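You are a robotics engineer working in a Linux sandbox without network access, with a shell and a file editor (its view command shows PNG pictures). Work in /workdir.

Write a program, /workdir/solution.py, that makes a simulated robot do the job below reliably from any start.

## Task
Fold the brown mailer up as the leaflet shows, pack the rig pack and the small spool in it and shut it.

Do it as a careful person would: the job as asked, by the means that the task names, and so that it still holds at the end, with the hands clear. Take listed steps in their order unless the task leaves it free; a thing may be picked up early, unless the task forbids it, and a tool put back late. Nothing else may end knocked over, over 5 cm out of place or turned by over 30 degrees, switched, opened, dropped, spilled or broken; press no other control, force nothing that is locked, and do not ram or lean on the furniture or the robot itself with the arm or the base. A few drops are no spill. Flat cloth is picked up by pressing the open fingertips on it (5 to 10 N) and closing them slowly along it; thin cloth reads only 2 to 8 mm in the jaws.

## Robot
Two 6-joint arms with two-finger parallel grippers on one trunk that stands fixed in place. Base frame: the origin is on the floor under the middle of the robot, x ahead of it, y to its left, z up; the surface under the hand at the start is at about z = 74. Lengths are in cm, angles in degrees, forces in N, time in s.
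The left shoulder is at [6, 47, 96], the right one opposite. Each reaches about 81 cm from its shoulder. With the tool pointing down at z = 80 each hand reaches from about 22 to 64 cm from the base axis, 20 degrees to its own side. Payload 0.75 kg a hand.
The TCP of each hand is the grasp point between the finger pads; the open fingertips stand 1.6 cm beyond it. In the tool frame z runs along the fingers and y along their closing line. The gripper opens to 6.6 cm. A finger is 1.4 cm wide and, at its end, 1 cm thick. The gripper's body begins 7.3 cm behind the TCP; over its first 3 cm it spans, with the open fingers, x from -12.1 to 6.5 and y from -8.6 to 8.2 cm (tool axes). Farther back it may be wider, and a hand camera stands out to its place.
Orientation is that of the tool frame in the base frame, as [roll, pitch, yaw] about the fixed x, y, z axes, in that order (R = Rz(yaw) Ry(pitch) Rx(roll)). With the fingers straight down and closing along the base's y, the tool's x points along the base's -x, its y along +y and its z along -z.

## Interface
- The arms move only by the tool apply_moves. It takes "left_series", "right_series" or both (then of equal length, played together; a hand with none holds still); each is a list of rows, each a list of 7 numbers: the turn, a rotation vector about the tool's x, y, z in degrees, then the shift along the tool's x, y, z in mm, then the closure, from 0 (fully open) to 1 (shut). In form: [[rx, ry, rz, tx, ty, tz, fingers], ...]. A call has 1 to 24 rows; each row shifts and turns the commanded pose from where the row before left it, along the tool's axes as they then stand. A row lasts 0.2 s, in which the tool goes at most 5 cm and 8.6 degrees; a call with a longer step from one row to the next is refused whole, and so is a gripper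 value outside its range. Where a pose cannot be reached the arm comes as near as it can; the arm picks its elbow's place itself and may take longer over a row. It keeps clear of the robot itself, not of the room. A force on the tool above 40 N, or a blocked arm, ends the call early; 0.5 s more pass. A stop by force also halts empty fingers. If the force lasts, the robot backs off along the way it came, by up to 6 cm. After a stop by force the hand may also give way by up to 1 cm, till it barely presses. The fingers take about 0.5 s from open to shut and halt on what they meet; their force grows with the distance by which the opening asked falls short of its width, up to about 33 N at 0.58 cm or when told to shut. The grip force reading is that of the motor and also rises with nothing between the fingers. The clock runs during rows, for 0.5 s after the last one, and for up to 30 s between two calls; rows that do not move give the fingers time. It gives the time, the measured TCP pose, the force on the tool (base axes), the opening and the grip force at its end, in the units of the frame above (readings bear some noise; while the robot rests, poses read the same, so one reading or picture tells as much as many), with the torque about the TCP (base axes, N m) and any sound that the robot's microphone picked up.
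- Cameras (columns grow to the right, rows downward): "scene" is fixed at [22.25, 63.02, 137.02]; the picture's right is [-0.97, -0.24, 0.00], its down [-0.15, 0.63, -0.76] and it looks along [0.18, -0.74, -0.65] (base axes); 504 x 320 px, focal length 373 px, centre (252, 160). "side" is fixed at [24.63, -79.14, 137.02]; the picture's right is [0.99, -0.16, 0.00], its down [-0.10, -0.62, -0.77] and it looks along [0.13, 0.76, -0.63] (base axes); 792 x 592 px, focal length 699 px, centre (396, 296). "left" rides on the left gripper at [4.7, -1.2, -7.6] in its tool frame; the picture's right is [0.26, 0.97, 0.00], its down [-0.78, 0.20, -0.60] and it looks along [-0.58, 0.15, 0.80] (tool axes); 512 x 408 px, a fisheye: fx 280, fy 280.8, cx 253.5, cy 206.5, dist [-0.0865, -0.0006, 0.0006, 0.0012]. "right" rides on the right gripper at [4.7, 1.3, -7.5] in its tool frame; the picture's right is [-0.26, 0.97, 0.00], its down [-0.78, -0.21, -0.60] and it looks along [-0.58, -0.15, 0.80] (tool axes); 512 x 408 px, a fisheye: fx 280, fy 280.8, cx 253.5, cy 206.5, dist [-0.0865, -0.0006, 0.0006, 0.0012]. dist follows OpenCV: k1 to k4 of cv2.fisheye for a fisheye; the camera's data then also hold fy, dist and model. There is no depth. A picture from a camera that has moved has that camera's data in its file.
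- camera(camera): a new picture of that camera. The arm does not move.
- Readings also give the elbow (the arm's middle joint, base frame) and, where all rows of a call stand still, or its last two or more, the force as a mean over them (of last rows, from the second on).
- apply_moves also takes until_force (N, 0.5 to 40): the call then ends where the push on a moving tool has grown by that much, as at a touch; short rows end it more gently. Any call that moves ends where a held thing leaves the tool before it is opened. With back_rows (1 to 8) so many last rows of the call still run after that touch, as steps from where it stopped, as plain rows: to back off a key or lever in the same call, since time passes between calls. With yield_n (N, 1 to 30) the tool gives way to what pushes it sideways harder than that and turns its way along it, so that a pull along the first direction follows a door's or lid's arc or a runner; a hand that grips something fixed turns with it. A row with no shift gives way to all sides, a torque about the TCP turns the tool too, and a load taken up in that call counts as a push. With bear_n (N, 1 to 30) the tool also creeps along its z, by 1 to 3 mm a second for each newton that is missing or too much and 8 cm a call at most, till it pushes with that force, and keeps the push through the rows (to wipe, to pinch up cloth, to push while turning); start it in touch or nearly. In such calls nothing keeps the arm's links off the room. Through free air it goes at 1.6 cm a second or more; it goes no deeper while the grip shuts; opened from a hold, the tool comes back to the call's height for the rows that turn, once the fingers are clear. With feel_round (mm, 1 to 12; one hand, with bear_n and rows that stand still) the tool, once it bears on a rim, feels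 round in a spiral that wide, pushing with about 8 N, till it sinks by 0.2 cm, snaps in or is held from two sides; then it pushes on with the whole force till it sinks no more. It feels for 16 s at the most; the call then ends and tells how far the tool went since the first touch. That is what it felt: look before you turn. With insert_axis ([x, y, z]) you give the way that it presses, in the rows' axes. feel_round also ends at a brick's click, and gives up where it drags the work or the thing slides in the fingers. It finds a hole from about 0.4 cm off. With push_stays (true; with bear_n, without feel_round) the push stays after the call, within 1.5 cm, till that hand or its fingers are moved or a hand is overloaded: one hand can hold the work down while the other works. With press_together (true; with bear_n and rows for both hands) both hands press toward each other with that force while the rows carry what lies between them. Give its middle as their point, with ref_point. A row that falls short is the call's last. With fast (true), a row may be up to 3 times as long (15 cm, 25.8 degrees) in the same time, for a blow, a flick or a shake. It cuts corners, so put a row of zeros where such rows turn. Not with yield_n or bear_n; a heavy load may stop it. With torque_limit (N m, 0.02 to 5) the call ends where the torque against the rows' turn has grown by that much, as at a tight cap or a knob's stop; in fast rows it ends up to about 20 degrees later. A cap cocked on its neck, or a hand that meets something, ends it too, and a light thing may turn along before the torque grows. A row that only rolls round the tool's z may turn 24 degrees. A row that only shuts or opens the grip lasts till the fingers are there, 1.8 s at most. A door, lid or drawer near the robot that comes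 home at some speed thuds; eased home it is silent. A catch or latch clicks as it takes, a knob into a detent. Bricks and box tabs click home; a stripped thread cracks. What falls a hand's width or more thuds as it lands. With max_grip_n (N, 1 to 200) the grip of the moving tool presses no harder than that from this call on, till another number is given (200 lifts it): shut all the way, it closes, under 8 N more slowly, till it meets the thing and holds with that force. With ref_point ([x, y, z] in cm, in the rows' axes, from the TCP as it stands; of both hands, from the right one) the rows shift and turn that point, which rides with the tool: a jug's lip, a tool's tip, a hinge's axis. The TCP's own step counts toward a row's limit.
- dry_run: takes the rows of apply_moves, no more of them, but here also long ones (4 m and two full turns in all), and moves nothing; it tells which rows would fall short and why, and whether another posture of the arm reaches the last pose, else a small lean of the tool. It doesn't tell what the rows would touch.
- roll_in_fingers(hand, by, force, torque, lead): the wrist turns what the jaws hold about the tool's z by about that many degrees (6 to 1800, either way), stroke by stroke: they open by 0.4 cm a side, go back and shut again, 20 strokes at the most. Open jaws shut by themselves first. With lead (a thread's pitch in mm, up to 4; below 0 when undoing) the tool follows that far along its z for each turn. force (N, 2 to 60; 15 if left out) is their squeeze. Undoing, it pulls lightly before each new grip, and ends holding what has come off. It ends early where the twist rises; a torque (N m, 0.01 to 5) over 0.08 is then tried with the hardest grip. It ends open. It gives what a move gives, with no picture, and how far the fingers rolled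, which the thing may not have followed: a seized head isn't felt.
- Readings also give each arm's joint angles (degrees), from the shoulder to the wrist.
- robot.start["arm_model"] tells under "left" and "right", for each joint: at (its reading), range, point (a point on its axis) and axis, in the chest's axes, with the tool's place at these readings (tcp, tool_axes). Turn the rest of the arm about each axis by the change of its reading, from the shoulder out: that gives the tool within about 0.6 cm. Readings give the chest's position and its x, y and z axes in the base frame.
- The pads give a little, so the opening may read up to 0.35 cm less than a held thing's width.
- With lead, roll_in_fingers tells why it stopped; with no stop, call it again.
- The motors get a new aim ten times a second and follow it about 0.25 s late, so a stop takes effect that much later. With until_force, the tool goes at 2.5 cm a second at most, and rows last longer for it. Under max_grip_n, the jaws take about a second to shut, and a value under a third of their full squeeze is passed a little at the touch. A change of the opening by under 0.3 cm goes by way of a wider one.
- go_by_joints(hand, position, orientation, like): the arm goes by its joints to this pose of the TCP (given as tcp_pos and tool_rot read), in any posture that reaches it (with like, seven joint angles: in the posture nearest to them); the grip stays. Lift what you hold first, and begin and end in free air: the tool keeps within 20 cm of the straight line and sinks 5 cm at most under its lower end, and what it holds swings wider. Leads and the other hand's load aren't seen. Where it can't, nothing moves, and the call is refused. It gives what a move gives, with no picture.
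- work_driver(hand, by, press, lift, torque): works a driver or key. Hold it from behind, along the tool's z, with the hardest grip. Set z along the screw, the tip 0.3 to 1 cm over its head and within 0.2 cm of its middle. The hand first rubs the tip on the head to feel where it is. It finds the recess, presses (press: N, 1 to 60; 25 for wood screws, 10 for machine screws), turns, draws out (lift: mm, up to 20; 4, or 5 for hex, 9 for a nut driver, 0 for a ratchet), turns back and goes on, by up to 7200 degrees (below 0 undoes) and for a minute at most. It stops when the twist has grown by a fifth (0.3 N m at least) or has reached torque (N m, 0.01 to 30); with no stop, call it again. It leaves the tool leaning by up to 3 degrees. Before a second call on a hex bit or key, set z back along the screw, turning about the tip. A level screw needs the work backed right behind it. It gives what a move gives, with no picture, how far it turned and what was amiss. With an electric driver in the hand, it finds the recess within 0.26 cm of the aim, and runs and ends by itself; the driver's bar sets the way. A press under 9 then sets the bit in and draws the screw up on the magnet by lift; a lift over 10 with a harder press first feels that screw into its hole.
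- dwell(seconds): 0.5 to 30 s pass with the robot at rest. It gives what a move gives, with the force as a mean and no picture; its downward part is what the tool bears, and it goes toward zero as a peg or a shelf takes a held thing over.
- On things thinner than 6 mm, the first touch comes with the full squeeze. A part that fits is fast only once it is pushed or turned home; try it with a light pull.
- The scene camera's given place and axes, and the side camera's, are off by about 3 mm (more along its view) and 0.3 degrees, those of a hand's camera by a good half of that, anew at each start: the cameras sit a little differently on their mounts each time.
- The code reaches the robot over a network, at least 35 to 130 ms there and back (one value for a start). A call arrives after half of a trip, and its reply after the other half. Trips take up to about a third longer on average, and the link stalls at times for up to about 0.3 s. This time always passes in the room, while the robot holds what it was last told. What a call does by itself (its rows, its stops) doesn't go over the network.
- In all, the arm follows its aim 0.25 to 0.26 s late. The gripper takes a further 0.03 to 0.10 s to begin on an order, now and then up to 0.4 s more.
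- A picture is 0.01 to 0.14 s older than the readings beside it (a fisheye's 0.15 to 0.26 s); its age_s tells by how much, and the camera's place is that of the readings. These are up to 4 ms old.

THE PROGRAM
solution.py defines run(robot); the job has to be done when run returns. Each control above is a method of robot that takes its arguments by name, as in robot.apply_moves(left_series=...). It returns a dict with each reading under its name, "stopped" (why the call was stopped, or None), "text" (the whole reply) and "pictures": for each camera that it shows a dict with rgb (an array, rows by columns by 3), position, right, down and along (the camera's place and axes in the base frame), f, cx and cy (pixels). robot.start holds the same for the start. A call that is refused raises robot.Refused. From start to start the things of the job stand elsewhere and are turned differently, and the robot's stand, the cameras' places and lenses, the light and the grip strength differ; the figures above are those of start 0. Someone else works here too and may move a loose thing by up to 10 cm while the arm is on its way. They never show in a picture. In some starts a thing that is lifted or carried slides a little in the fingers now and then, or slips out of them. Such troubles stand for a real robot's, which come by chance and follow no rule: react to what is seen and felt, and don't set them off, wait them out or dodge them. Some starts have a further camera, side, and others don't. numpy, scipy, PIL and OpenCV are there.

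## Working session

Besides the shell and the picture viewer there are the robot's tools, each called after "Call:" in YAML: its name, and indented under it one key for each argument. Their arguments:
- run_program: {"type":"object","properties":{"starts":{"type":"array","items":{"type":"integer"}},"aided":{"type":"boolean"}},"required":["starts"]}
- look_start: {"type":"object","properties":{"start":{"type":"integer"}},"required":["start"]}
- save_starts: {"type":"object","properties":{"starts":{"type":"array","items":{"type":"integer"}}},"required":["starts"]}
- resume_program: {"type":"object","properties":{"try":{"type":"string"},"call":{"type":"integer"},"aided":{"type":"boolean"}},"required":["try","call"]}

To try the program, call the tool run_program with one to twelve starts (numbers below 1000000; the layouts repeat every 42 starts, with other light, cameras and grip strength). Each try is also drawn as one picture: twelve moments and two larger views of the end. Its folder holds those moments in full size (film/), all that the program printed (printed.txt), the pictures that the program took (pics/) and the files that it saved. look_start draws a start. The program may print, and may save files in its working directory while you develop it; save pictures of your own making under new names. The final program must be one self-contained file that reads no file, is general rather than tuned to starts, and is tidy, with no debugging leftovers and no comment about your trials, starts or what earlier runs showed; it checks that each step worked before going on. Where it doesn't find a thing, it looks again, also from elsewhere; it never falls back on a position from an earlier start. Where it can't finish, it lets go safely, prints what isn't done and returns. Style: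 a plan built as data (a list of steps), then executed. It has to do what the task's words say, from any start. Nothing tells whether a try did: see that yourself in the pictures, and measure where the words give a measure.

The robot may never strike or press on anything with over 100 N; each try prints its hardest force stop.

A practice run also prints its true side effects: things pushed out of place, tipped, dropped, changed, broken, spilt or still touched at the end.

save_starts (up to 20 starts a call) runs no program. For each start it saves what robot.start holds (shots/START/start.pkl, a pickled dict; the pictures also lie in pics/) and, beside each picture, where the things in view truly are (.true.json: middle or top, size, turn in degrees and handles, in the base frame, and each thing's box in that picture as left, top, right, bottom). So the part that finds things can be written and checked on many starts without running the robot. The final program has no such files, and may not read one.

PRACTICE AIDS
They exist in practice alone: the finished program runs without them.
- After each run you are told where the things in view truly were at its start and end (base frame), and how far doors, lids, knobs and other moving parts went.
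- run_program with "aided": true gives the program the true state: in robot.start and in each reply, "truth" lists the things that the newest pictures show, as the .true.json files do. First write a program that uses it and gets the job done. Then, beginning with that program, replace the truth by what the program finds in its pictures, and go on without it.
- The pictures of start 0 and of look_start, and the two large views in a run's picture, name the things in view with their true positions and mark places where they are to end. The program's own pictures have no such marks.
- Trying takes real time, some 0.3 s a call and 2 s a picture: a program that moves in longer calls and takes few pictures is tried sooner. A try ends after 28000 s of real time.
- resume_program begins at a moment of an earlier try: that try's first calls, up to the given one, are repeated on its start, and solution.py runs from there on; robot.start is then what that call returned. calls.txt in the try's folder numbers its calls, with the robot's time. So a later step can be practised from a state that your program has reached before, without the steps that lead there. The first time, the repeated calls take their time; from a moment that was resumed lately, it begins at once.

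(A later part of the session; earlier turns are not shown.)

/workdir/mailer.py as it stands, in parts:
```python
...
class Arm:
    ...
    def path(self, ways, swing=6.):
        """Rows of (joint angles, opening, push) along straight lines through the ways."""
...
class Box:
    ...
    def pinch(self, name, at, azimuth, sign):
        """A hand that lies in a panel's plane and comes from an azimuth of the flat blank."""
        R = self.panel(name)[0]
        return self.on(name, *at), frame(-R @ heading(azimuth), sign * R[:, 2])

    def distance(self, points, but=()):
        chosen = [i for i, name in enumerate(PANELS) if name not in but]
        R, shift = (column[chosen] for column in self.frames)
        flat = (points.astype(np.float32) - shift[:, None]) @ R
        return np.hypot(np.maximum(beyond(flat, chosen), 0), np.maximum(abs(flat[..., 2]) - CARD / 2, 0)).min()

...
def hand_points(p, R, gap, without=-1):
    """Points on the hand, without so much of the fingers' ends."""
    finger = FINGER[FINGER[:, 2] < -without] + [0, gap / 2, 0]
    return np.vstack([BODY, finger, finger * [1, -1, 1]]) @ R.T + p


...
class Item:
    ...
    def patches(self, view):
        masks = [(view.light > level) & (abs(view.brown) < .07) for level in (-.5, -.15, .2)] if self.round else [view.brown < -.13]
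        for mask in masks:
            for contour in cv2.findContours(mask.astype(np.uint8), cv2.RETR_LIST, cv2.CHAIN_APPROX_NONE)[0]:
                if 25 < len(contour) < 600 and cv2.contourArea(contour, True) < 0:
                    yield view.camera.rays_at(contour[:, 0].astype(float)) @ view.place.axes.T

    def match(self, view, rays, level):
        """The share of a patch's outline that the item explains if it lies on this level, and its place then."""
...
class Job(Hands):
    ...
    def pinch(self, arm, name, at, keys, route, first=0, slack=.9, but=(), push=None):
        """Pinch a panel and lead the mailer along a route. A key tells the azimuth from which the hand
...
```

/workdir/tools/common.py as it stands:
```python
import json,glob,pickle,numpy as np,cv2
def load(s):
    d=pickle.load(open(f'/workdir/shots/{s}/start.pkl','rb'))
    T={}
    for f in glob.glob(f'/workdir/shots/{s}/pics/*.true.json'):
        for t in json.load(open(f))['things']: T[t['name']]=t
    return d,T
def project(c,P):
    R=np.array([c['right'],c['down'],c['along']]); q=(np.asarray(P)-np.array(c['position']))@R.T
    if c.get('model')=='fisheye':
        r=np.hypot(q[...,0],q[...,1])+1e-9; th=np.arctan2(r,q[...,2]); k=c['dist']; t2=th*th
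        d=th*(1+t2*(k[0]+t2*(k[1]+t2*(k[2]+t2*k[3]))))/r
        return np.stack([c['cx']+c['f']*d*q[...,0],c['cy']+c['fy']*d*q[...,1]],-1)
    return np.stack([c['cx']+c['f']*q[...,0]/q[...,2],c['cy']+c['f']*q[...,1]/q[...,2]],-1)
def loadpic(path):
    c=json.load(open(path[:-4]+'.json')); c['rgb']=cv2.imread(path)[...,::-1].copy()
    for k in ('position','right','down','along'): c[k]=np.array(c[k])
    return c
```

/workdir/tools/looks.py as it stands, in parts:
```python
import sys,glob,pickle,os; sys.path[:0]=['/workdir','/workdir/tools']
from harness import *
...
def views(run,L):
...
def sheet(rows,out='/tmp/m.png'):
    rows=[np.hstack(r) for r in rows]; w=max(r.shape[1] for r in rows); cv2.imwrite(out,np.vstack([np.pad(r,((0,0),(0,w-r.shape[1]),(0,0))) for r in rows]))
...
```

View /tmp/m.png

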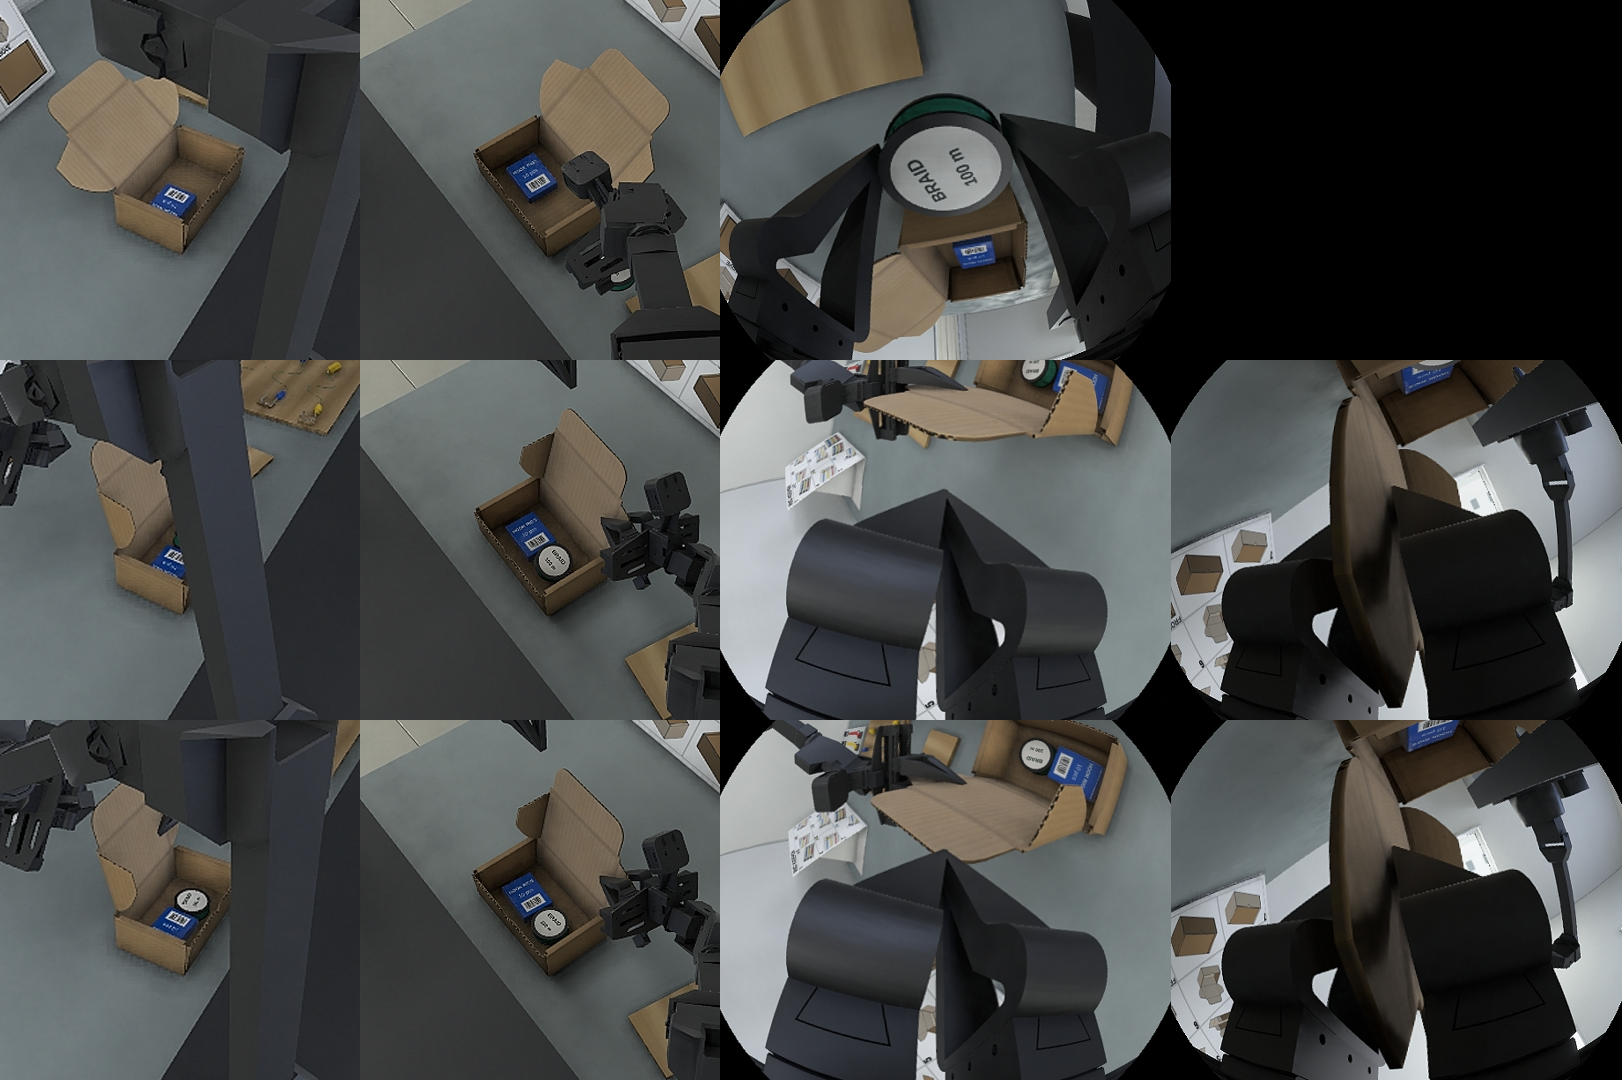

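```bash
cd /workdir && sed -n 292,326p old2/job.py | cut -c1-260; grep -i -h "tuck\|lid" runs/067*/printed.txt | head -12 | cut -c1-260; sed -n 388,398p runs/080_start13/calls.txt | cut -c1-200
```

```text
        s.go(a,dict(grip=G(3),rows=3),way(p+7.5*EZ)); s.look(a.name)
    def hold_lid(s,angle=-8):
        a=s.R; box=s.box.folded(wingR=0); options={}
        for slope in(10,22,34):
            for sign in(1,-1):
                at=np.array([5.6,15.5]); edge=at+7.1/cosd(slope)*np.array([cosd(slope),sind(slope)])
                options[slope,sign]=s.pinched(box,[box]+between(box,box.folded(lid=angle)),'lid',at,edge,slope,sign,2)
        fork,shut,lead=options[s.start(a,{k:v[0]+v[2][-1:] for k,v in options.items()},('lid','wingR','tuck'))]
        s.grasp(a,fork,shut); s.go(a,*lead,dict(push=-6*EZ,rows=2)); s.look(); s.rep('hold',a)
    def wing(s,side,top=156):
        sx=SIDE[side]; options={}
        for az in(0,-20,20):
            for tilt in(50,65,80):
                for spin in(0,90,180,270):
                    R=s.box.tool(90-sx*(90+az),tilt,spin); options[az,tilt,spin]=s.push_ways('wing'+side,(sx*11.3,16.4),top,lambda e:R,85)
        s.push('wing'+side,options,a=s.L if sx<0 else s.R)
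    def tuck(s,top=118):
        options={}
        for az,tilt in((180,35),(180,55),(150,35)):
            for spin in range(0,360,45):
                R=s.box.tool(az,tilt,spin); options[az,tilt,spin]=s.push_ways('tuck',(-4,24.4),top,lambda e:R,62)
        s.push('tuck',options,2)
    def hold_tuck(s):
        a=s.L; box=s.box; options={}
        for az in(90,115,135):
            for sign in(1,-1):
                at=np.array([-2,23.]); edge=at+3.2/sind(az)*np.array([cosd(az),sind(az)])
                options[az,sign]=s.pinched(box,[box],'tuck',at,edge,az,sign,1.3)
        fork,shut,lead=options[s.start(a,{k:v[0]+v[2][-1:] for k,v in options.items()},('tuck',))]
        s.grasp(a,fork,shut); s.go(a,*lead,dict(push=-12*EZ,rows=2)); s.look(); s.rep('hold',a)
    def prop(s):
        a=s.R; box=s.box; options={}
        for az in(15,30,45):
            for tilt in(58,):
                for spin in range(0,360,45):
left 466 [ 0.1  0.1 -0.1] w0.0/17 [ 1  0 -2] lid=-35 [ 31.5  11.4 -89. ] 
hold 480 [-0.1  0.1  0.1] w0.3/21 [-2  4  6] lid=-9 [ 31.5  11.3 -89. ] 
  choice (0, 50, 270) False (1.7, 'lid')
  choice (180, 55, 270) False (3.1, 'lid')
over 520 [0.3 0.2 0.7] w0.0/16 [0 0 6] tuck=103 lid=-4 [ 30.5  11.2 -87. ] TILT 4
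left 522 [0.  0.1 0.1] w0.0/17 [2 3 0] tuck=55 [ 30.5  11.2 -87. ] TILT 4
shut 531 [0.1 0.5 0.6] w0.2/18 [-6 -1  6] tuck=61 [ 30.7  11.2 -88. ] TILT 4
  choice (-20, 65, 90) False (1.8, 'lid')
over 552 [ 0.1  0.2 -0.2] w0.0/17 [ 6 -4  0] tuck=66 wingR=141 lid=-14 [ 30.6  11.3 -87. ] 
flaps 563 [-0.2 -0.1 -0.1] w2.8/0 [ 2  1 -2] tuck=55 [ 30.2  11.6 -85. ] 
shut 6 571 [0.1 0.  0.2] w4.2/1 [3 1 2] tuck=82 lid=13 [ 30.1  11.4 -85. ] 
      {'lid': 15, 'tuck': 80}
388 576.6 s camera
389 579.7 s apply_moves
390 579.8 s camera
391 580.0 s camera
392 580.1 s camera
393 580.3 s camera
394 584.9 s apply_moves
395 587.5 s dwell
396 589.9 s apply_moves
397 590.0 s camera
398 590.1 s camera
```

```bash
cd /workdir && cat > /tmp/d.py <<'EOF'
import sys; sys.path[:0]=['/workdir','/workdir/tools']
from looks import *
b=Box((31,11,-90),dict(back=90,lid=-8,tuck=118))
for slope in(0,10,22,34):
    print(slope,[(y,round(float(b.distance(hand_points(*b.pinch('lid',(5.6,y),slope,1),.3),set(PANELS)-{'tuck'})),1)) for y in(17,17.5,18,18.5,19)])
row=[]
for f in sorted(glob.glob('runs/080_start13/item_*.pkl'))[1:2]+sorted(glob.glob('runs/080_start13/item_*.pkl'))[2:3]:
    L=pickle.load(open(f,'rb')); v=views('runs/080_start13',L)[0]; row.append(v.raw[...,::-1]); row.append(np.dstack([(v.brown<-.13)*255]*3).astype(np.uint8))
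    print(f,[(round(float(s),2),len(r),p) for r in PACK.patches(v) for s,p in[PACK.match(v,r,74.9)]])
sheet([row[:3]])
EOF
python /tmp/d.py
```

```text
0 [(17, 1.6), (17.5, 1.2), (18, 0.9), (18.5, 0.4), (19, 0.0)]
10 [(17, 1.2), (17.5, 0.8), (18, 0.5), (18.5, 0.2), (19, 0.0)]
22 [(17, 0.7), (17.5, 0.3), (18, 0.0), (18.5, 0.0), (19, 0.0)]
34 [(17, 0.1), (17.5, 0.1), (18, 0.0), (18.5, 0.0), (19, 0.0)]
runs/080_start13/item_331.pkl [(0.0, 294, array([ 42.9, -16.4,  75.8,  82.9]))]
runs/080_start13/item_340.pkl [(0.75, 385, array([31.6, 14.4, 75.8, -1.9]))]
```

View /tmp/m.png

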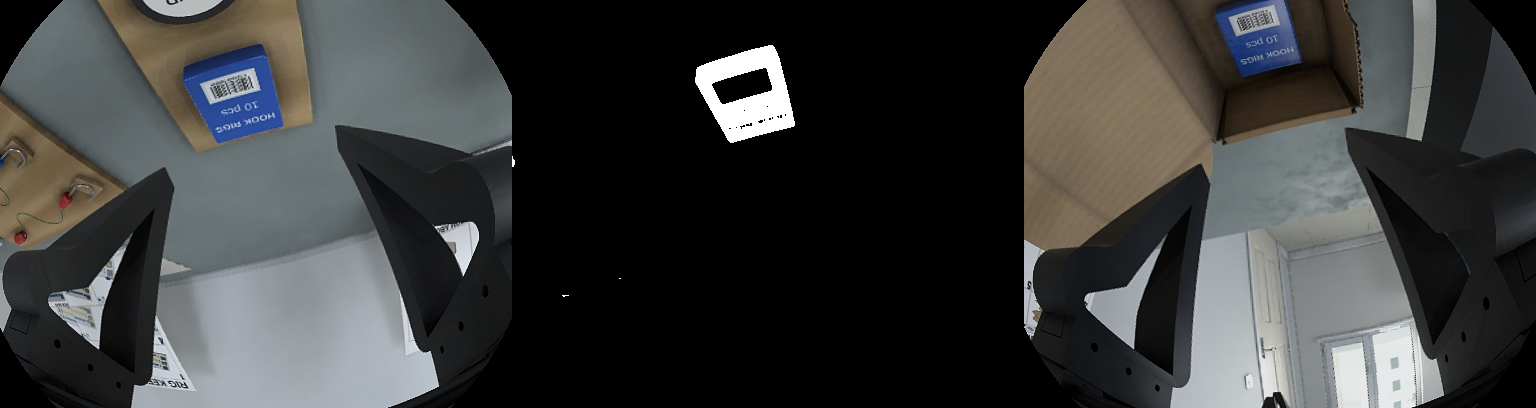

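```bash
cd /workdir && ls && wc -l parts/*.py && cat parts/1_base.py
```

```text
__pycache__
build.sh
ck
fake.py
harness.py
last.sh
mailer.py
old
old2
parts
pics
runs
scan.py
shots
solution.py
start0
tools
view
  345 parts/1_base.py
  193 parts/2_model.py
  497 parts/3_eyes.py
  222 parts/4_moves.py
  569 parts/5_job.py
  129 parts/7_plan.py
 1955 total
"""Folds the brown mailer, packs the rig pack and the small spool in it and shuts it.

The job is the list PLAN at the end of this file. Lengths are in cm, angles in degrees,
forces in N. The mailer's own frame has X along its long side, Y toward the lid and Z up,
with the origin on the table under the middle of its base.
"""
import math
import re
from dataclasses import dataclass, field, replace
from functools import cached_property, partial
from itertools import product

import cv2
import numpy as np
from scipy import ndimage
from scipy.optimize import least_squares
from scipy.spatial import cKDTree
from scipy.spatial.transform import Rotation

EX, EY, EZ = np.eye(3)
NOTHING = np.zeros(3)
TABLE = 74.0


class Stuck(Exception):
    """A move could not be made, or did not do what it should."""


# ---------------------------------------------------------------- geometry

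def sind(angle):
    return math.sin(math.radians(angle))


def cosd(angle):
    return math.cos(math.radians(angle))


def wrap(angle):
    return (angle + 180) % 360 - 180


def length(v):
    return np.sqrt(np.square(v).sum(-1))


def unit(v):
    return v / (length(v)[..., None] + 1e-12)


def heading(azimuth):
    return np.array([cosd(azimuth), sind(azimuth), 0])


def turn(vector):
    """The rotation matrix of a rotation vector."""
    angle = math.hypot(*vector) + 1e-12
    x, y, z = (float(part) / angle for part in vector)
    s, c = sind(angle), cosd(angle)
    k = 1 - c
    return np.array([[c + k * x * x, k * x * y - s * z, k * x * z + s * y],
                     [k * x * y + s * z, c + k * y * y, k * y * z - s * x],
                     [k * x * z - s * y, k * y * z + s * x, c + k * z * z]])


def turn_of(R):
    return Rotation.from_matrix(R).as_rotvec(degrees=True)


def cross(a, b):
    return np.array([a[1] * b[2] - a[2] * b[1], a[2] * b[0] - a[0] * b[2], a[0] * b[1] - a[1] * b[0]])


def frame(z, y):
    return np.array([cross(y, z), y, z]).T


def hand_axes(azimuth, tilt, spin, lean=0):
    """Fingers down and closing along spin, then tilted so that the wrist moves toward
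    azimuth; lean turns the hand about its closing line and raises its wide side."""
    return turn(heading(azimuth + 90) * tilt) @ frame(-EZ, heading(spin)) @ turn(-EY * lean)


# ---------------------------------------------------------------- the arms

SHOULDER = {'left': np.array([6., 47, 96]), 'right': np.array([6., -47, 96])}
MIRROR = {'left': -1, 'right': 1}
UPPER_ARM, FOREARM, HAND, TIP, OPEN = np.array([5.955, 0, 30]), 30., 19.97, 1.6, 6.6
TOOL = np.array([[0, 0, 1.], [0, 1, 0], [-1, 0, 0]])
LOWEST = np.array([-175, -104, 2, -175, -105, -175.])
HIGHEST = np.array([175, 70, 178, 175, 126, 175.])
STIFFNESS = np.array([2.6, 4.4, 5.5, .9, 1.7, .5])


def chain(hand, q):
    """The axis of each joint, a point on each axis, and the tool's axes."""
    s = MIRROR[hand]
    waist = turn(EZ * s * q[0])
    fore = waist @ turn(EY * (q[1] + q[2] - 90))
    rolled = fore @ turn(EX * s * q[3])
    R = rolled @ turn(EY * q[4]) @ turn(EX * s * q[5]) @ TOOL
    shoulder = SHOULDER[hand]
    elbow = shoulder + waist @ turn(EY * q[1]) @ UPPER_ARM
    wrist = elbow + FOREARM * fore[:, 0]
    axes = [s * EZ, waist[:, 1], waist[:, 1], s * fore[:, 0], rolled[:, 1], s * R[:, 2]]
    return np.array(axes), np.array([shoulder, shoulder, elbow, wrist, wrist, wrist]), R


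def tool_pose(hand, q):
    _, points, R = chain(hand, q)
    return points[3] + HAND * R[:, 2], R


def flipped(q):
    """The other wrist posture for the same tool pose."""
    return np.array([q[0], q[1], q[2], wrap(q[3] + 180), -q[4], wrap(q[5] + 180)])


def joints_for(hand, p, R, near=None):
    s, upper, crank = MIRROR[hand], math.hypot(*UPPER_ARM), math.atan2(UPPER_ARM[0], UPPER_ARM[2])
    x, y, z = (p - HAND * R[:, 2] - SHOULDER[hand]).tolist()
    far = math.hypot(x, y, z)
    if not 5 < far < upper + FOREARM - .04:
        return None
    waist = math.degrees(math.atan2(y, x))
    rise = math.asin(z / far) + math.acos((upper**2 + far**2 - FOREARM**2) / (2 * upper * far))
    shoulder = 90 - math.degrees(crank + rise)
    elbow = 180 + math.degrees(crank - math.acos((upper**2 + FOREARM**2 - far**2) / (2 * upper * FOREARM)))
    M = (turn((0, 0, waist)) @ turn((0, shoulder + elbow - 90, 0))).T @ R @ TOOL.T
    wrist = s * math.atan2(M[1, 0], -M[2, 0]), math.acos(min(1, max(-1, M[0, 0]))), s * math.atan2(M[0, 1], M[0, 2])
    q = np.array([s * waist, shoulder, elbow, *map(math.degrees, wrist)])
    if near is None:
        return q
    return near + min(wrap(q - near), wrap(flipped(q) - near), key=lambda d: abs(d).sum())


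def leeway(postures):
    """Degrees left to a joint's limit, a stretched elbow or a straight wrist."""
    Q = np.atleast_2d(postures)
    return min((Q - LOWEST).min(), (HIGHEST - Q).min(), Q[:, 2].min() - 18, abs(Q[:, 4]).min() - 10) - 2


@dataclass
class Way:
    """A pose of the fingertips to go through. What is left out stays as it was."""
    p: np.ndarray = None
    R: np.ndarray = None
    gap: float = None
    push: np.ndarray = None
    rows: int = 1
    step: float = 3.
    box: 'Box' = None       # the mailer as it will be by then
    touch: float = 6.5      # so much of the fingers may touch it
    shun: tuple = ()        # but not these panels


class Arm:
    """One arm: what it reads, what it was told, and how it strays from both."""
    DOUBT = np.array([2, 1, 1, 4, 4, 4, .7, .7, .7, .18, .18, .18])

    def __init__(self, name, reply):
        self.name = name
        self.errors = np.zeros(12)          # of the joints, the shoulder's place and the camera's
        self.read(reply)
        self.aim, self.want = self.read_pose, self.q
        self.gap, self.push, self.squeeze = OPEN, NOTHING, 200
        self.adrift = False                 # after a stop the commanded pose is only roughly known
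        self.last_way = np.zeros(6)         # the direction in which each joint last moved
        self.extra_lag, self.samples = np.zeros((2, 6)), np.ones((2, 6))

    def read(self, reply):
        angles = Rotation.from_euler('xyz', reply[self.name + '_tool_rot'], degrees=True)
        self.read_pose = np.array(reply[self.name + '_tcp_pos']), angles.as_matrix()
        self.width = reply[self.name + '_grip_width']
        self.force = np.array(reply[self.name + '_ft_force'])
        self.q = np.delete(reply[self.name + '_joint angles'], 2)
        finer = joints_for(self.name, *self.read_pose, self.q)
        if finer is not None and abs(finer - self.q).max() < .3:
            self.q = finer

    def pose(self, q, errors=None):
        """The true fingertip place and tool axes at the read joint angles q."""
        errors = self.errors if errors is None else errors
        p, R = tool_pose(self.name, q + errors[:6])
        return p + errors[6:9] + TIP * R[:, 2], R

    def posture(self, p, R, near=None):
        near = None if near is None else near + self.errors[:6]
        q = joints_for(self.name, p - self.errors[6:9] - TIP * R[:, 2], R, near)
        return None if q is None else q - self.errors[:6]

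    def higher(self, q, rise):
        """The same wrist angles with the wrist higher, drawn in where the arm would be stretched."""
        _, points, R = chain(self.name, q)
        wrist = points[3] - points[0]
        if rise == 0 or wrist[2] > 34:
            return q
        wrist[2] = min(wrist[2] + rise, 34)
        wrist[:2] *= min(1, np.sqrt(57**2 - wrist[2]**2) / length(wrist[:2]))
        return np.r_[joints_for(self.name, wrist + points[0] + HAND * R[:, 2], R)[:3], q[3:]]

    def filled(self, ways):
        last = Way(*self.pose(self.want), self.gap, self.push)
        for way in ways:
            kept = {key: getattr(last, key) for key in ('p', 'R', 'gap', 'push') if getattr(way, key) is None}
            last = replace(way, **kept)
            yield last

    def path(self, ways, swing=6.):
        """Rows of (joint angles, opening, push) along straight lines through the ways."""
        (p, R), q, push, rows = self.pose(self.want), self.want, self.push, []
        for way in self.filled(ways):
            vector = turn_of(R.T @ way.R)
            n = int(np.ceil(max(way.rows, length(way.p - p) / way.step, length(vector) / swing) - 1e-6))
            for part in np.arange(1, n + 1) / n:
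                q = self.posture(p + (way.p - p) * part, R @ turn(vector * part), q)
                if q is None or (q < LOWEST + 1).any() or (q > HIGHEST - 1).any():
                    raise Stuck(f'the {self.name} arm does not reach')
                rows.append((q, way.gap, push + (way.push - push) * part))
            p, R, push = way.p, way.R, way.push
        return rows

    def commands(self, path):
        """Joint commands that make up for the soft joints' sag and friction and give the push."""
        at, way, out = self.q, self.last_way, []
        for q, _, push in path:
            moves = abs(q - at) > .08
            way, at = np.where(moves, np.sign(q - at), way), np.where(moves, q, at)
            axes, points, R = chain(self.name, q)
            torque = lambda place, force: (axes * np.cross(place - points, force)).sum(1) / 100
            masses = [(1, .79, points[1] + .69 * (points[2] - points[1])),
                      (2, .74, points[2] + .62 * (points[3] - points[2])), (5, .75, points[3] + R @ [-.5, 0, 8.5])]
            weight = sum(torque(place, -9.81 * kg * EZ) * (np.arange(6) <= link) for link, kg, place in masses)
            sag = np.array([0, .15, .35, 0, 0, 0]) + weight * [0, .17, 0, .7, .5, 0]
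            friction = np.array([.17, .55 + .08 * abs(weight[1]), .45, .22, .22, .22])
            lead = way * max(0, 1 - length(push) / 8)
            lag = sag - lead * friction + self.extra_lag[0] * (1 + lead) / 2 + self.extra_lag[1] * (1 - lead) / 2
            out.append((q - lag + torque(points[3] + HAND * R[:, 2], push) / STIFFNESS, way))
        return out

    def learn(self, before):
        """After a move through free air: note how far each joint stayed behind."""
        miss = self.q - self.want
        for j in np.flatnonzero(((self.want - before) * self.last_way > .4) & (abs(miss) < 2)):
            side = int(self.last_way[j] < 0)
            self.samples[side, j] += 1
            self.extra_lag[side, j] += miss[j] * max(.25, 1 / self.samples[side, j])


class Rig:
    """Turns paths into calls of the robot."""

    def __init__(self, robot):
        self.robot = robot
        self.arms = {name: Arm(name, robot.start) for name in SHOULDER}
        self.clicks = 0

    def listen(self, reply):
        self.clicks += len(re.findall('heard.*click', reply['text']))
        return reply

    def take(self, reply):
        for arm in self.arms.values():
            arm.read(reply)
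        return self.listen(reply)

    def picture(self, camera):
        return self.listen(self.robot.camera(camera=camera))['pictures'][camera]

    def wait(self, seconds):
        self.take(self.robot.dwell(seconds=seconds))

    def jump(self, arm, q):
        """Go by the joints; this also makes the commanded pose known again after a stop."""
        p, R = tool_pose(arm.name, q)
        angles = Rotation.from_matrix(R).as_euler('xyz', degrees=True)
        reply = self.take(self.robot.go_by_joints(hand=arm.name, position=p.tolist(), orientation=angles.tolist(),
                                                  like=np.insert(q, 2, 0).tolist()))
        arm.aim, arm.want, arm.last_way, arm.push, arm.adrift = (p, R), q, np.zeros(6), NOTHING, False
        if reply['stopped'] or abs(arm.q - q).max() > 12:
            self.give_up([arm], reply['stopped'] or 'the arm took another posture')

    def give_up(self, arms, why):
        for arm in arms:
            arm.aim, arm.want, arm.push, arm.adrift = arm.read_pose, arm.q, NOTHING, True
        raise Stuck(why)

    def play(self, paths, squeeze=200, free=False, sliding=False):
        """Play the arms' paths together. With sliding, card may slip from between the fingers."""
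        count = max(map(len, paths.values()))
        paths = {arm: path + path[-1:] * (count - len(path)) for arm, path in paths.items()}
        commands = {arm: arm.commands(path) for arm, path in paths.items()}
        rows, marks = self.rows(paths, commands)
        for first in range(0, len(marks), 24):
            series = {arm.name + '_series': rows[arm][first:first + 24] for arm in paths}
            limit = {'max_grip_n': squeeze} if any(arm.squeeze != squeeze for arm in paths) else {}
            reply = self.take(self.robot.apply_moves(**series, **limit))
            stopped = reply['stopped'] or ('out of reach' in reply['text'] and 'a row fell short')
            row = re.search(r'row (\d+)', reply['text']) if stopped else None
            i, aims = marks[min(first + (int(row[1]) if row else 24), len(marks)) - 1]
            slid = stopped and sliding and 'left the tool' in stopped
            for arm, path in paths.items():
                arm.squeeze = squeeze
                if slid:
                    self.jump(arm, commands[arm][i][0])
                else:
                    arm.aim = aims[arm]
                (arm.want, arm.gap, arm.push), arm.last_way = path[i], commands[arm][i][1]
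            if slid:
                eased = {arm: [(arm.want, arm.gap + .3, arm.push)] + path[i + 1:] for arm, path in paths.items()}
                return self.play(eased, squeeze, free, sliding)
            if stopped:
                self.give_up(paths, stopped)
        if free and count > 4:
            for arm, path in paths.items():
                arm.learn(path[-4][0])

    @staticmethod
    def rows(paths, commands):
        """The robot's rows, and for each the index in the paths and the commanded poses after it."""
        rows, marks, aims = {arm: [] for arm in paths}, [], {arm: arm.aim for arm in paths}
        for i in range(len(next(iter(paths.values())))):
            goals = {arm: tool_pose(arm.name, commands[arm][i][0]) for arm in paths}
            size = max(max(length(p - aims[arm][0]) / 4.9, length(turn_of(aims[arm][1].T @ R)) / 8.5)
                       for arm, (p, R) in goals.items())
            for left in range(int(size) + 1, 0, -1):
                for arm, (p, R) in list(aims.items()):
                    vector, shift = turn_of(R.T @ goals[arm][1]) / left, (goals[arm][0] - p) / left
                    closure = np.clip(1 - paths[arm][i][1] / OPEN, 0, 1)
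                    rows[arm].append(np.r_[vector, R.T @ shift * 10, closure].tolist())
                    aims[arm] = p + shift, R @ turn(vector)
                marks.append((i, dict(aims)))
        return rows, marks

    def go(self, arm, *ways, **how):
        self.play({arm: arm.path(ways)}, **how)

    def bear(self, arm, force):
        """Add what the joints' friction took from a downward push. Gives the push that is now asked."""
        missing = min(force - arm.force[2], 11)
        if missing > 1:
            self.go(arm, Way(push=arm.push - missing * EZ, rows=2))
        return -arm.push[2]
```

```bash
cd /workdir && cat parts/2_model.py
```

```text
# ---------------------------------------------------------------- shapes

SIDE = {'L': -1, 'R': 1}
CARD = .3


def mirrored(points):
    return [(-x, y) for x, y in points[::-1]]


def blank():
    """The outline of each panel in the flat blank, and the hinges as (parent, point, way out)."""
    halves = {'base': [(8.83, -5.15), (8.83, 5.15)], 'front': [(8.5, -10.95), (8.5, -5.15)],
              'back': [(8.5, 5.15), (8.5, 10.95)], 'lid': [(7.68, 10.95), (7.68, 20.96)],
              'tuck': [(7.3, 20.96), (7.3, 24), (7, 25.1), (6.2, 25.9), (5.1, 26.2)]}
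    outlines = {name: half + mirrored(half) for name, half in halves.items()}
    hinges = {'front': ('base', (0, -5.15), (0, -1)), 'back': ('base', (0, 5.15), (0, 1)),
              'lid': ('back', (0, 10.95), (0, 1)), 'tuck': ('lid', (0, 20.96), (0, 1))}
    ear = [(8.5, 5.5), (13.1, 5.5), (13.3, 6), (13.3, 9.2), (10.8, 10.65), (8.5, 10.8)]
    paired = {'back_ear': ('back', ear), 'front_ear': ('front', [(x, -y) for x, y in ear[::-1]]),
              'outer': ('base', [(8.83, -5.3), (14.62, -5.3), (14.62, 5.3), (8.83, 5.3)]),
              'top': ('outer{}', [(14.62, -4.95), (15.31, -4.95), (15.31, 4.95), (14.62, 4.95)]),
              'inner': ('top{}', [(15.31, -4.92), (20.95, -4.6), (20.95, 4.6), (15.31, 4.92)]),
              'wing': ('lid', [(7.68, 11.1), (9, 11.55), (10.3, 12.4), (11.5, 13.7), (12.7, 15.5), (12.7, 18.65),
                               (7.68, 20.4)])}
    for (name, (parent, points)), (side, sign) in product(paired.items(), SIDE.items()):
        outlines[name + side] = points if sign > 0 else mirrored(points)
        hinges[name + side] = parent.format(side), (sign * points[0][0], 0), (sign, 0)
    return {name: np.array(points, float) for name, points in outlines.items()}, hinges


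OUTLINES, HINGES = blank()
PANELS = list(OUTLINES)


def borders():
    """For each panel the lines (nx, ny, -d) that bound it."""
    lines = np.zeros((len(PANELS), 10, 3), np.float32)
    for row, points in zip(lines, OUTLINES.values()):
        out = unit(np.roll(points, -1, 0) - points)[:, ::-1] * [1, -1]
        row[:] = np.resize(np.c_[out, -(out * points).sum(1)], row.shape)
    return lines


BORDERS = borders()


def beyond(flat, panels=slice(None)):
    """How far points (panel, point, xy) lie outside their panels' outlines."""
    lines = BORDERS[panels]
    return (lines[..., :2] @ np.swapaxes(flat[..., :2], -1, -2) + lines[..., 2:]).max(-2)


def rest_after(angle):
    """Where a crease springs back to after it was held at an angle."""
    return .635 * np.sign(angle) * max(abs(angle) - 15, 0)


class Box:
    """The mailer: its pose (x, y, yaw) and its hinge angles. Three more entries tell how it is
    held: lift, tip (raises the right end) and rock (raises the front)."""

    def __init__(self, pose, angles=()):
        self.pose = np.array(pose, float)
        self.angles = {**dict.fromkeys([*HINGES, 'lift', 'tip', 'rock'], 0.), **dict(angles)}
        tip, rock = self['tip'], self['rock']
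        self.R = turn(EZ * self.pose[2]) @ turn([-rock, -tip, 0])
        self.origin = np.array([*self.pose[:2], TABLE + self['lift'] + 8.98 * abs(sind(tip)) + 5.3 * abs(sind(rock))])
        self.placed = {'base': (self.R, self.at(0, 0, CARD / 2))}

    def __getitem__(self, name):
        return self.angles[name]

    def at(self, x, y, z):
        return self.R @ [x, y, z] + self.origin

    def folded(self, **angles):
        return Box(self.pose, {**self.angles, **angles})

    def moved(self, pose):
        return Box(pose, self.angles)

    def panel(self, name):
        """The rotation and shift that take the flat blank's points to this panel's place."""
        if name not in self.placed:
            parent, (x, y), (dx, dy) = HINGES[name]
            R, shift = self.panel(parent)
            folded = R @ turn([dy * self[name], -dx * self[name], 0])
            self.placed[name] = folded, shift + (R - folded) @ [x, y, 0]
        return self.placed[name]

    def on(self, name, x, y, z=0):
        R, shift = self.panel(name)
        return R @ [x, y, z] + shift

    @cached_property
    def frames(self):
        return tuple(np.array(column, np.float32) for column in zip(*map(self.panel, PANELS)))

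    def rim(self):
        """Points along all panels' edges; the base's come first."""
        return np.vstack([np.linspace(points, np.roll(points, 1, 0), 4, endpoint=False).reshape(-1, 2)
                          @ self.panel(name)[0][:, :2].T + self.panel(name)[1] for name, points in OUTLINES.items()])

    def tool(self, *args):
        return self.R @ hand_axes(*args)

    def pinch(self, name, at, azimuth, sign):
        """A hand that lies in a panel's plane and comes from an azimuth of the flat blank."""
        R = self.panel(name)[0]
        return self.on(name, *at), frame(-R @ heading(azimuth), sign * R[:, 2])

    def distance(self, points, but=()):
        chosen = [i for i, name in enumerate(PANELS) if name not in but]
        R, shift = (column[chosen] for column in self.frames)
        flat = (points.astype(np.float32) - shift[:, None]) @ R
        return np.hypot(np.maximum(beyond(flat, chosen), 0), np.maximum(abs(flat[..., 2]) - CARD / 2, 0)).min()

    def contains(self, point):
        return (abs((point - self.origin) @ self.R - [0, 0, 2]) < [7, 4, 2]).all()

    def apart(self, other):
        """How far the mailer's ends lie from those of another state."""
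        return length(self.pose[:2] - other.pose[:2]) + abs(wrap(self.pose[2] - other.pose[2])) / 5

    def toward(self, *states, count=None):
        """Close states from this one through the given ones."""
        out = []
        for a, b in zip((self,) + states, states):
            move, change = b.pose - a.pose, {name: b[name] - a[name] for name in a.angles}
            n = count or int(max(length(move[:2]) / 1.5, abs(move[2]) / 4, max(map(abs, change.values())) / 5)) + 1
            out += [Box(a.pose + move * part, {name: a[name] + change[name] * part for name in change})
                    for part in np.arange(1, n + 1) / n]
        return out


def skin(a, b, step):
    """Points on the solid between two rectangles (x0, x1, y0, y1, z)."""
    layers, points = np.linspace(a, b, int(abs(b[4] - a[4]) / step) + 2), []
    for i, (x0, x1, y0, y1, z) in enumerate(layers):
        xs, ys = (np.linspace(lo, hi, int((hi - lo) / step) + 2) for lo, hi in ((x0, x1), (y0, y1)))
        points += [(x, y, z) for x, y in product(xs, ys) if i in (0, len(layers) - 1) or x in (x0, x1) or y in (y0, y1)]
    return np.array(points)


BODY = np.vstack([skin((-2, 2, -7.6, 7.6, -9.4), (-2, 2, -7.6, 7.6, -11.6), 1.4),
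                  skin((-3, 3, -2.6, 2.6, -11.6), (-3, 3, -2.6, 2.6, -24), 2.2),
                  skin((3.5, 6.3, -2.3, 2.3, -9), (3.5, 6.6, -2.3, 2.3, -12), 1.6),
                  skin((-10.9, -10.2, -2.3, 2.3, -10), (-12.1, -6, -2.3, 2.3, -12.2), 1.6),
                  skin((-12.1, -3, -2.3, 2.3, -12.6), (-7, -3, -2.3, 2.3, -16.3), 2)])
FINGER = np.vstack([skin((-.67, .67, 0, .85, 0), (-2.4, 2.4, 0, 2.2, -6.3), .9),
                    skin((-2.4, 2.4, 0, 2.3, -7), (-2.2, 2.2, 0, 2.5, -9), 1.3)])
SHUT_FINGERS = np.vstack([FINGER, FINGER * [1, -1, 1]])


def hand_points(p, R, gap, without=-1):
    """Points on the hand, without so much of the fingers' ends."""
    finger = FINGER[FINGER[:, 2] < -without] + [0, gap / 2, 0]
    return np.vstack([BODY, finger, finger * [1, -1, 1]]) @ R.T + p


def forearm_points(arm, q):
    _, points, _ = chain(arm.name, q + arm.errors[:6])
    return np.linspace(points[3], points[2], 14) + arm.errors[6:9]


def off_stand(points):
    """How far the points keep from the robot's own stand."""
    return np.maximum(points[:, 0] - 18, points[:, 2] - 83.7).min()


def lowest(R, gap=0):
    """How far the fingertips' lowest corner lies under their middle."""
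    return .67 * abs(R[2, 0]) + (.8 + gap / 2) * abs(R[2, 1])


def touching(box, name, at, R, off=0):
    """The place from which shut fingers touch a panel's outer face near a point."""
    flat = SHUT_FINGERS @ R.T @ box.panel(name)[0] + [*at, 0]
    over = beyond(flat, PANELS.index(name)) < 0
    return box.on(name, *at, -CARD / 2 - off - flat[over, 2].max())


def behind(edge, inward, up, slope, depth, R, gap=0, off=0):
    """The place from which the leading fingertip touches a sloping plane from behind,
    at some depth under an edge that lies in that plane."""
    normal, along = inward * sind(slope) + up * cosd(slope), cross(inward, up)
    across = R[:, 1] * np.sign(R[:, 1] @ inward + 1e-9)
    corners = [across * y + R[:, 0] * x for y in (gap / 2 + .85, gap / 2 if gap else -.85) for x in (-.67, .67)]
    corner = max(corners, key=lambda c: c @ normal)
    return edge - depth * (up * sind(slope) - inward * cosd(slope)) - off * normal - corner + (corner @ along) * along
```

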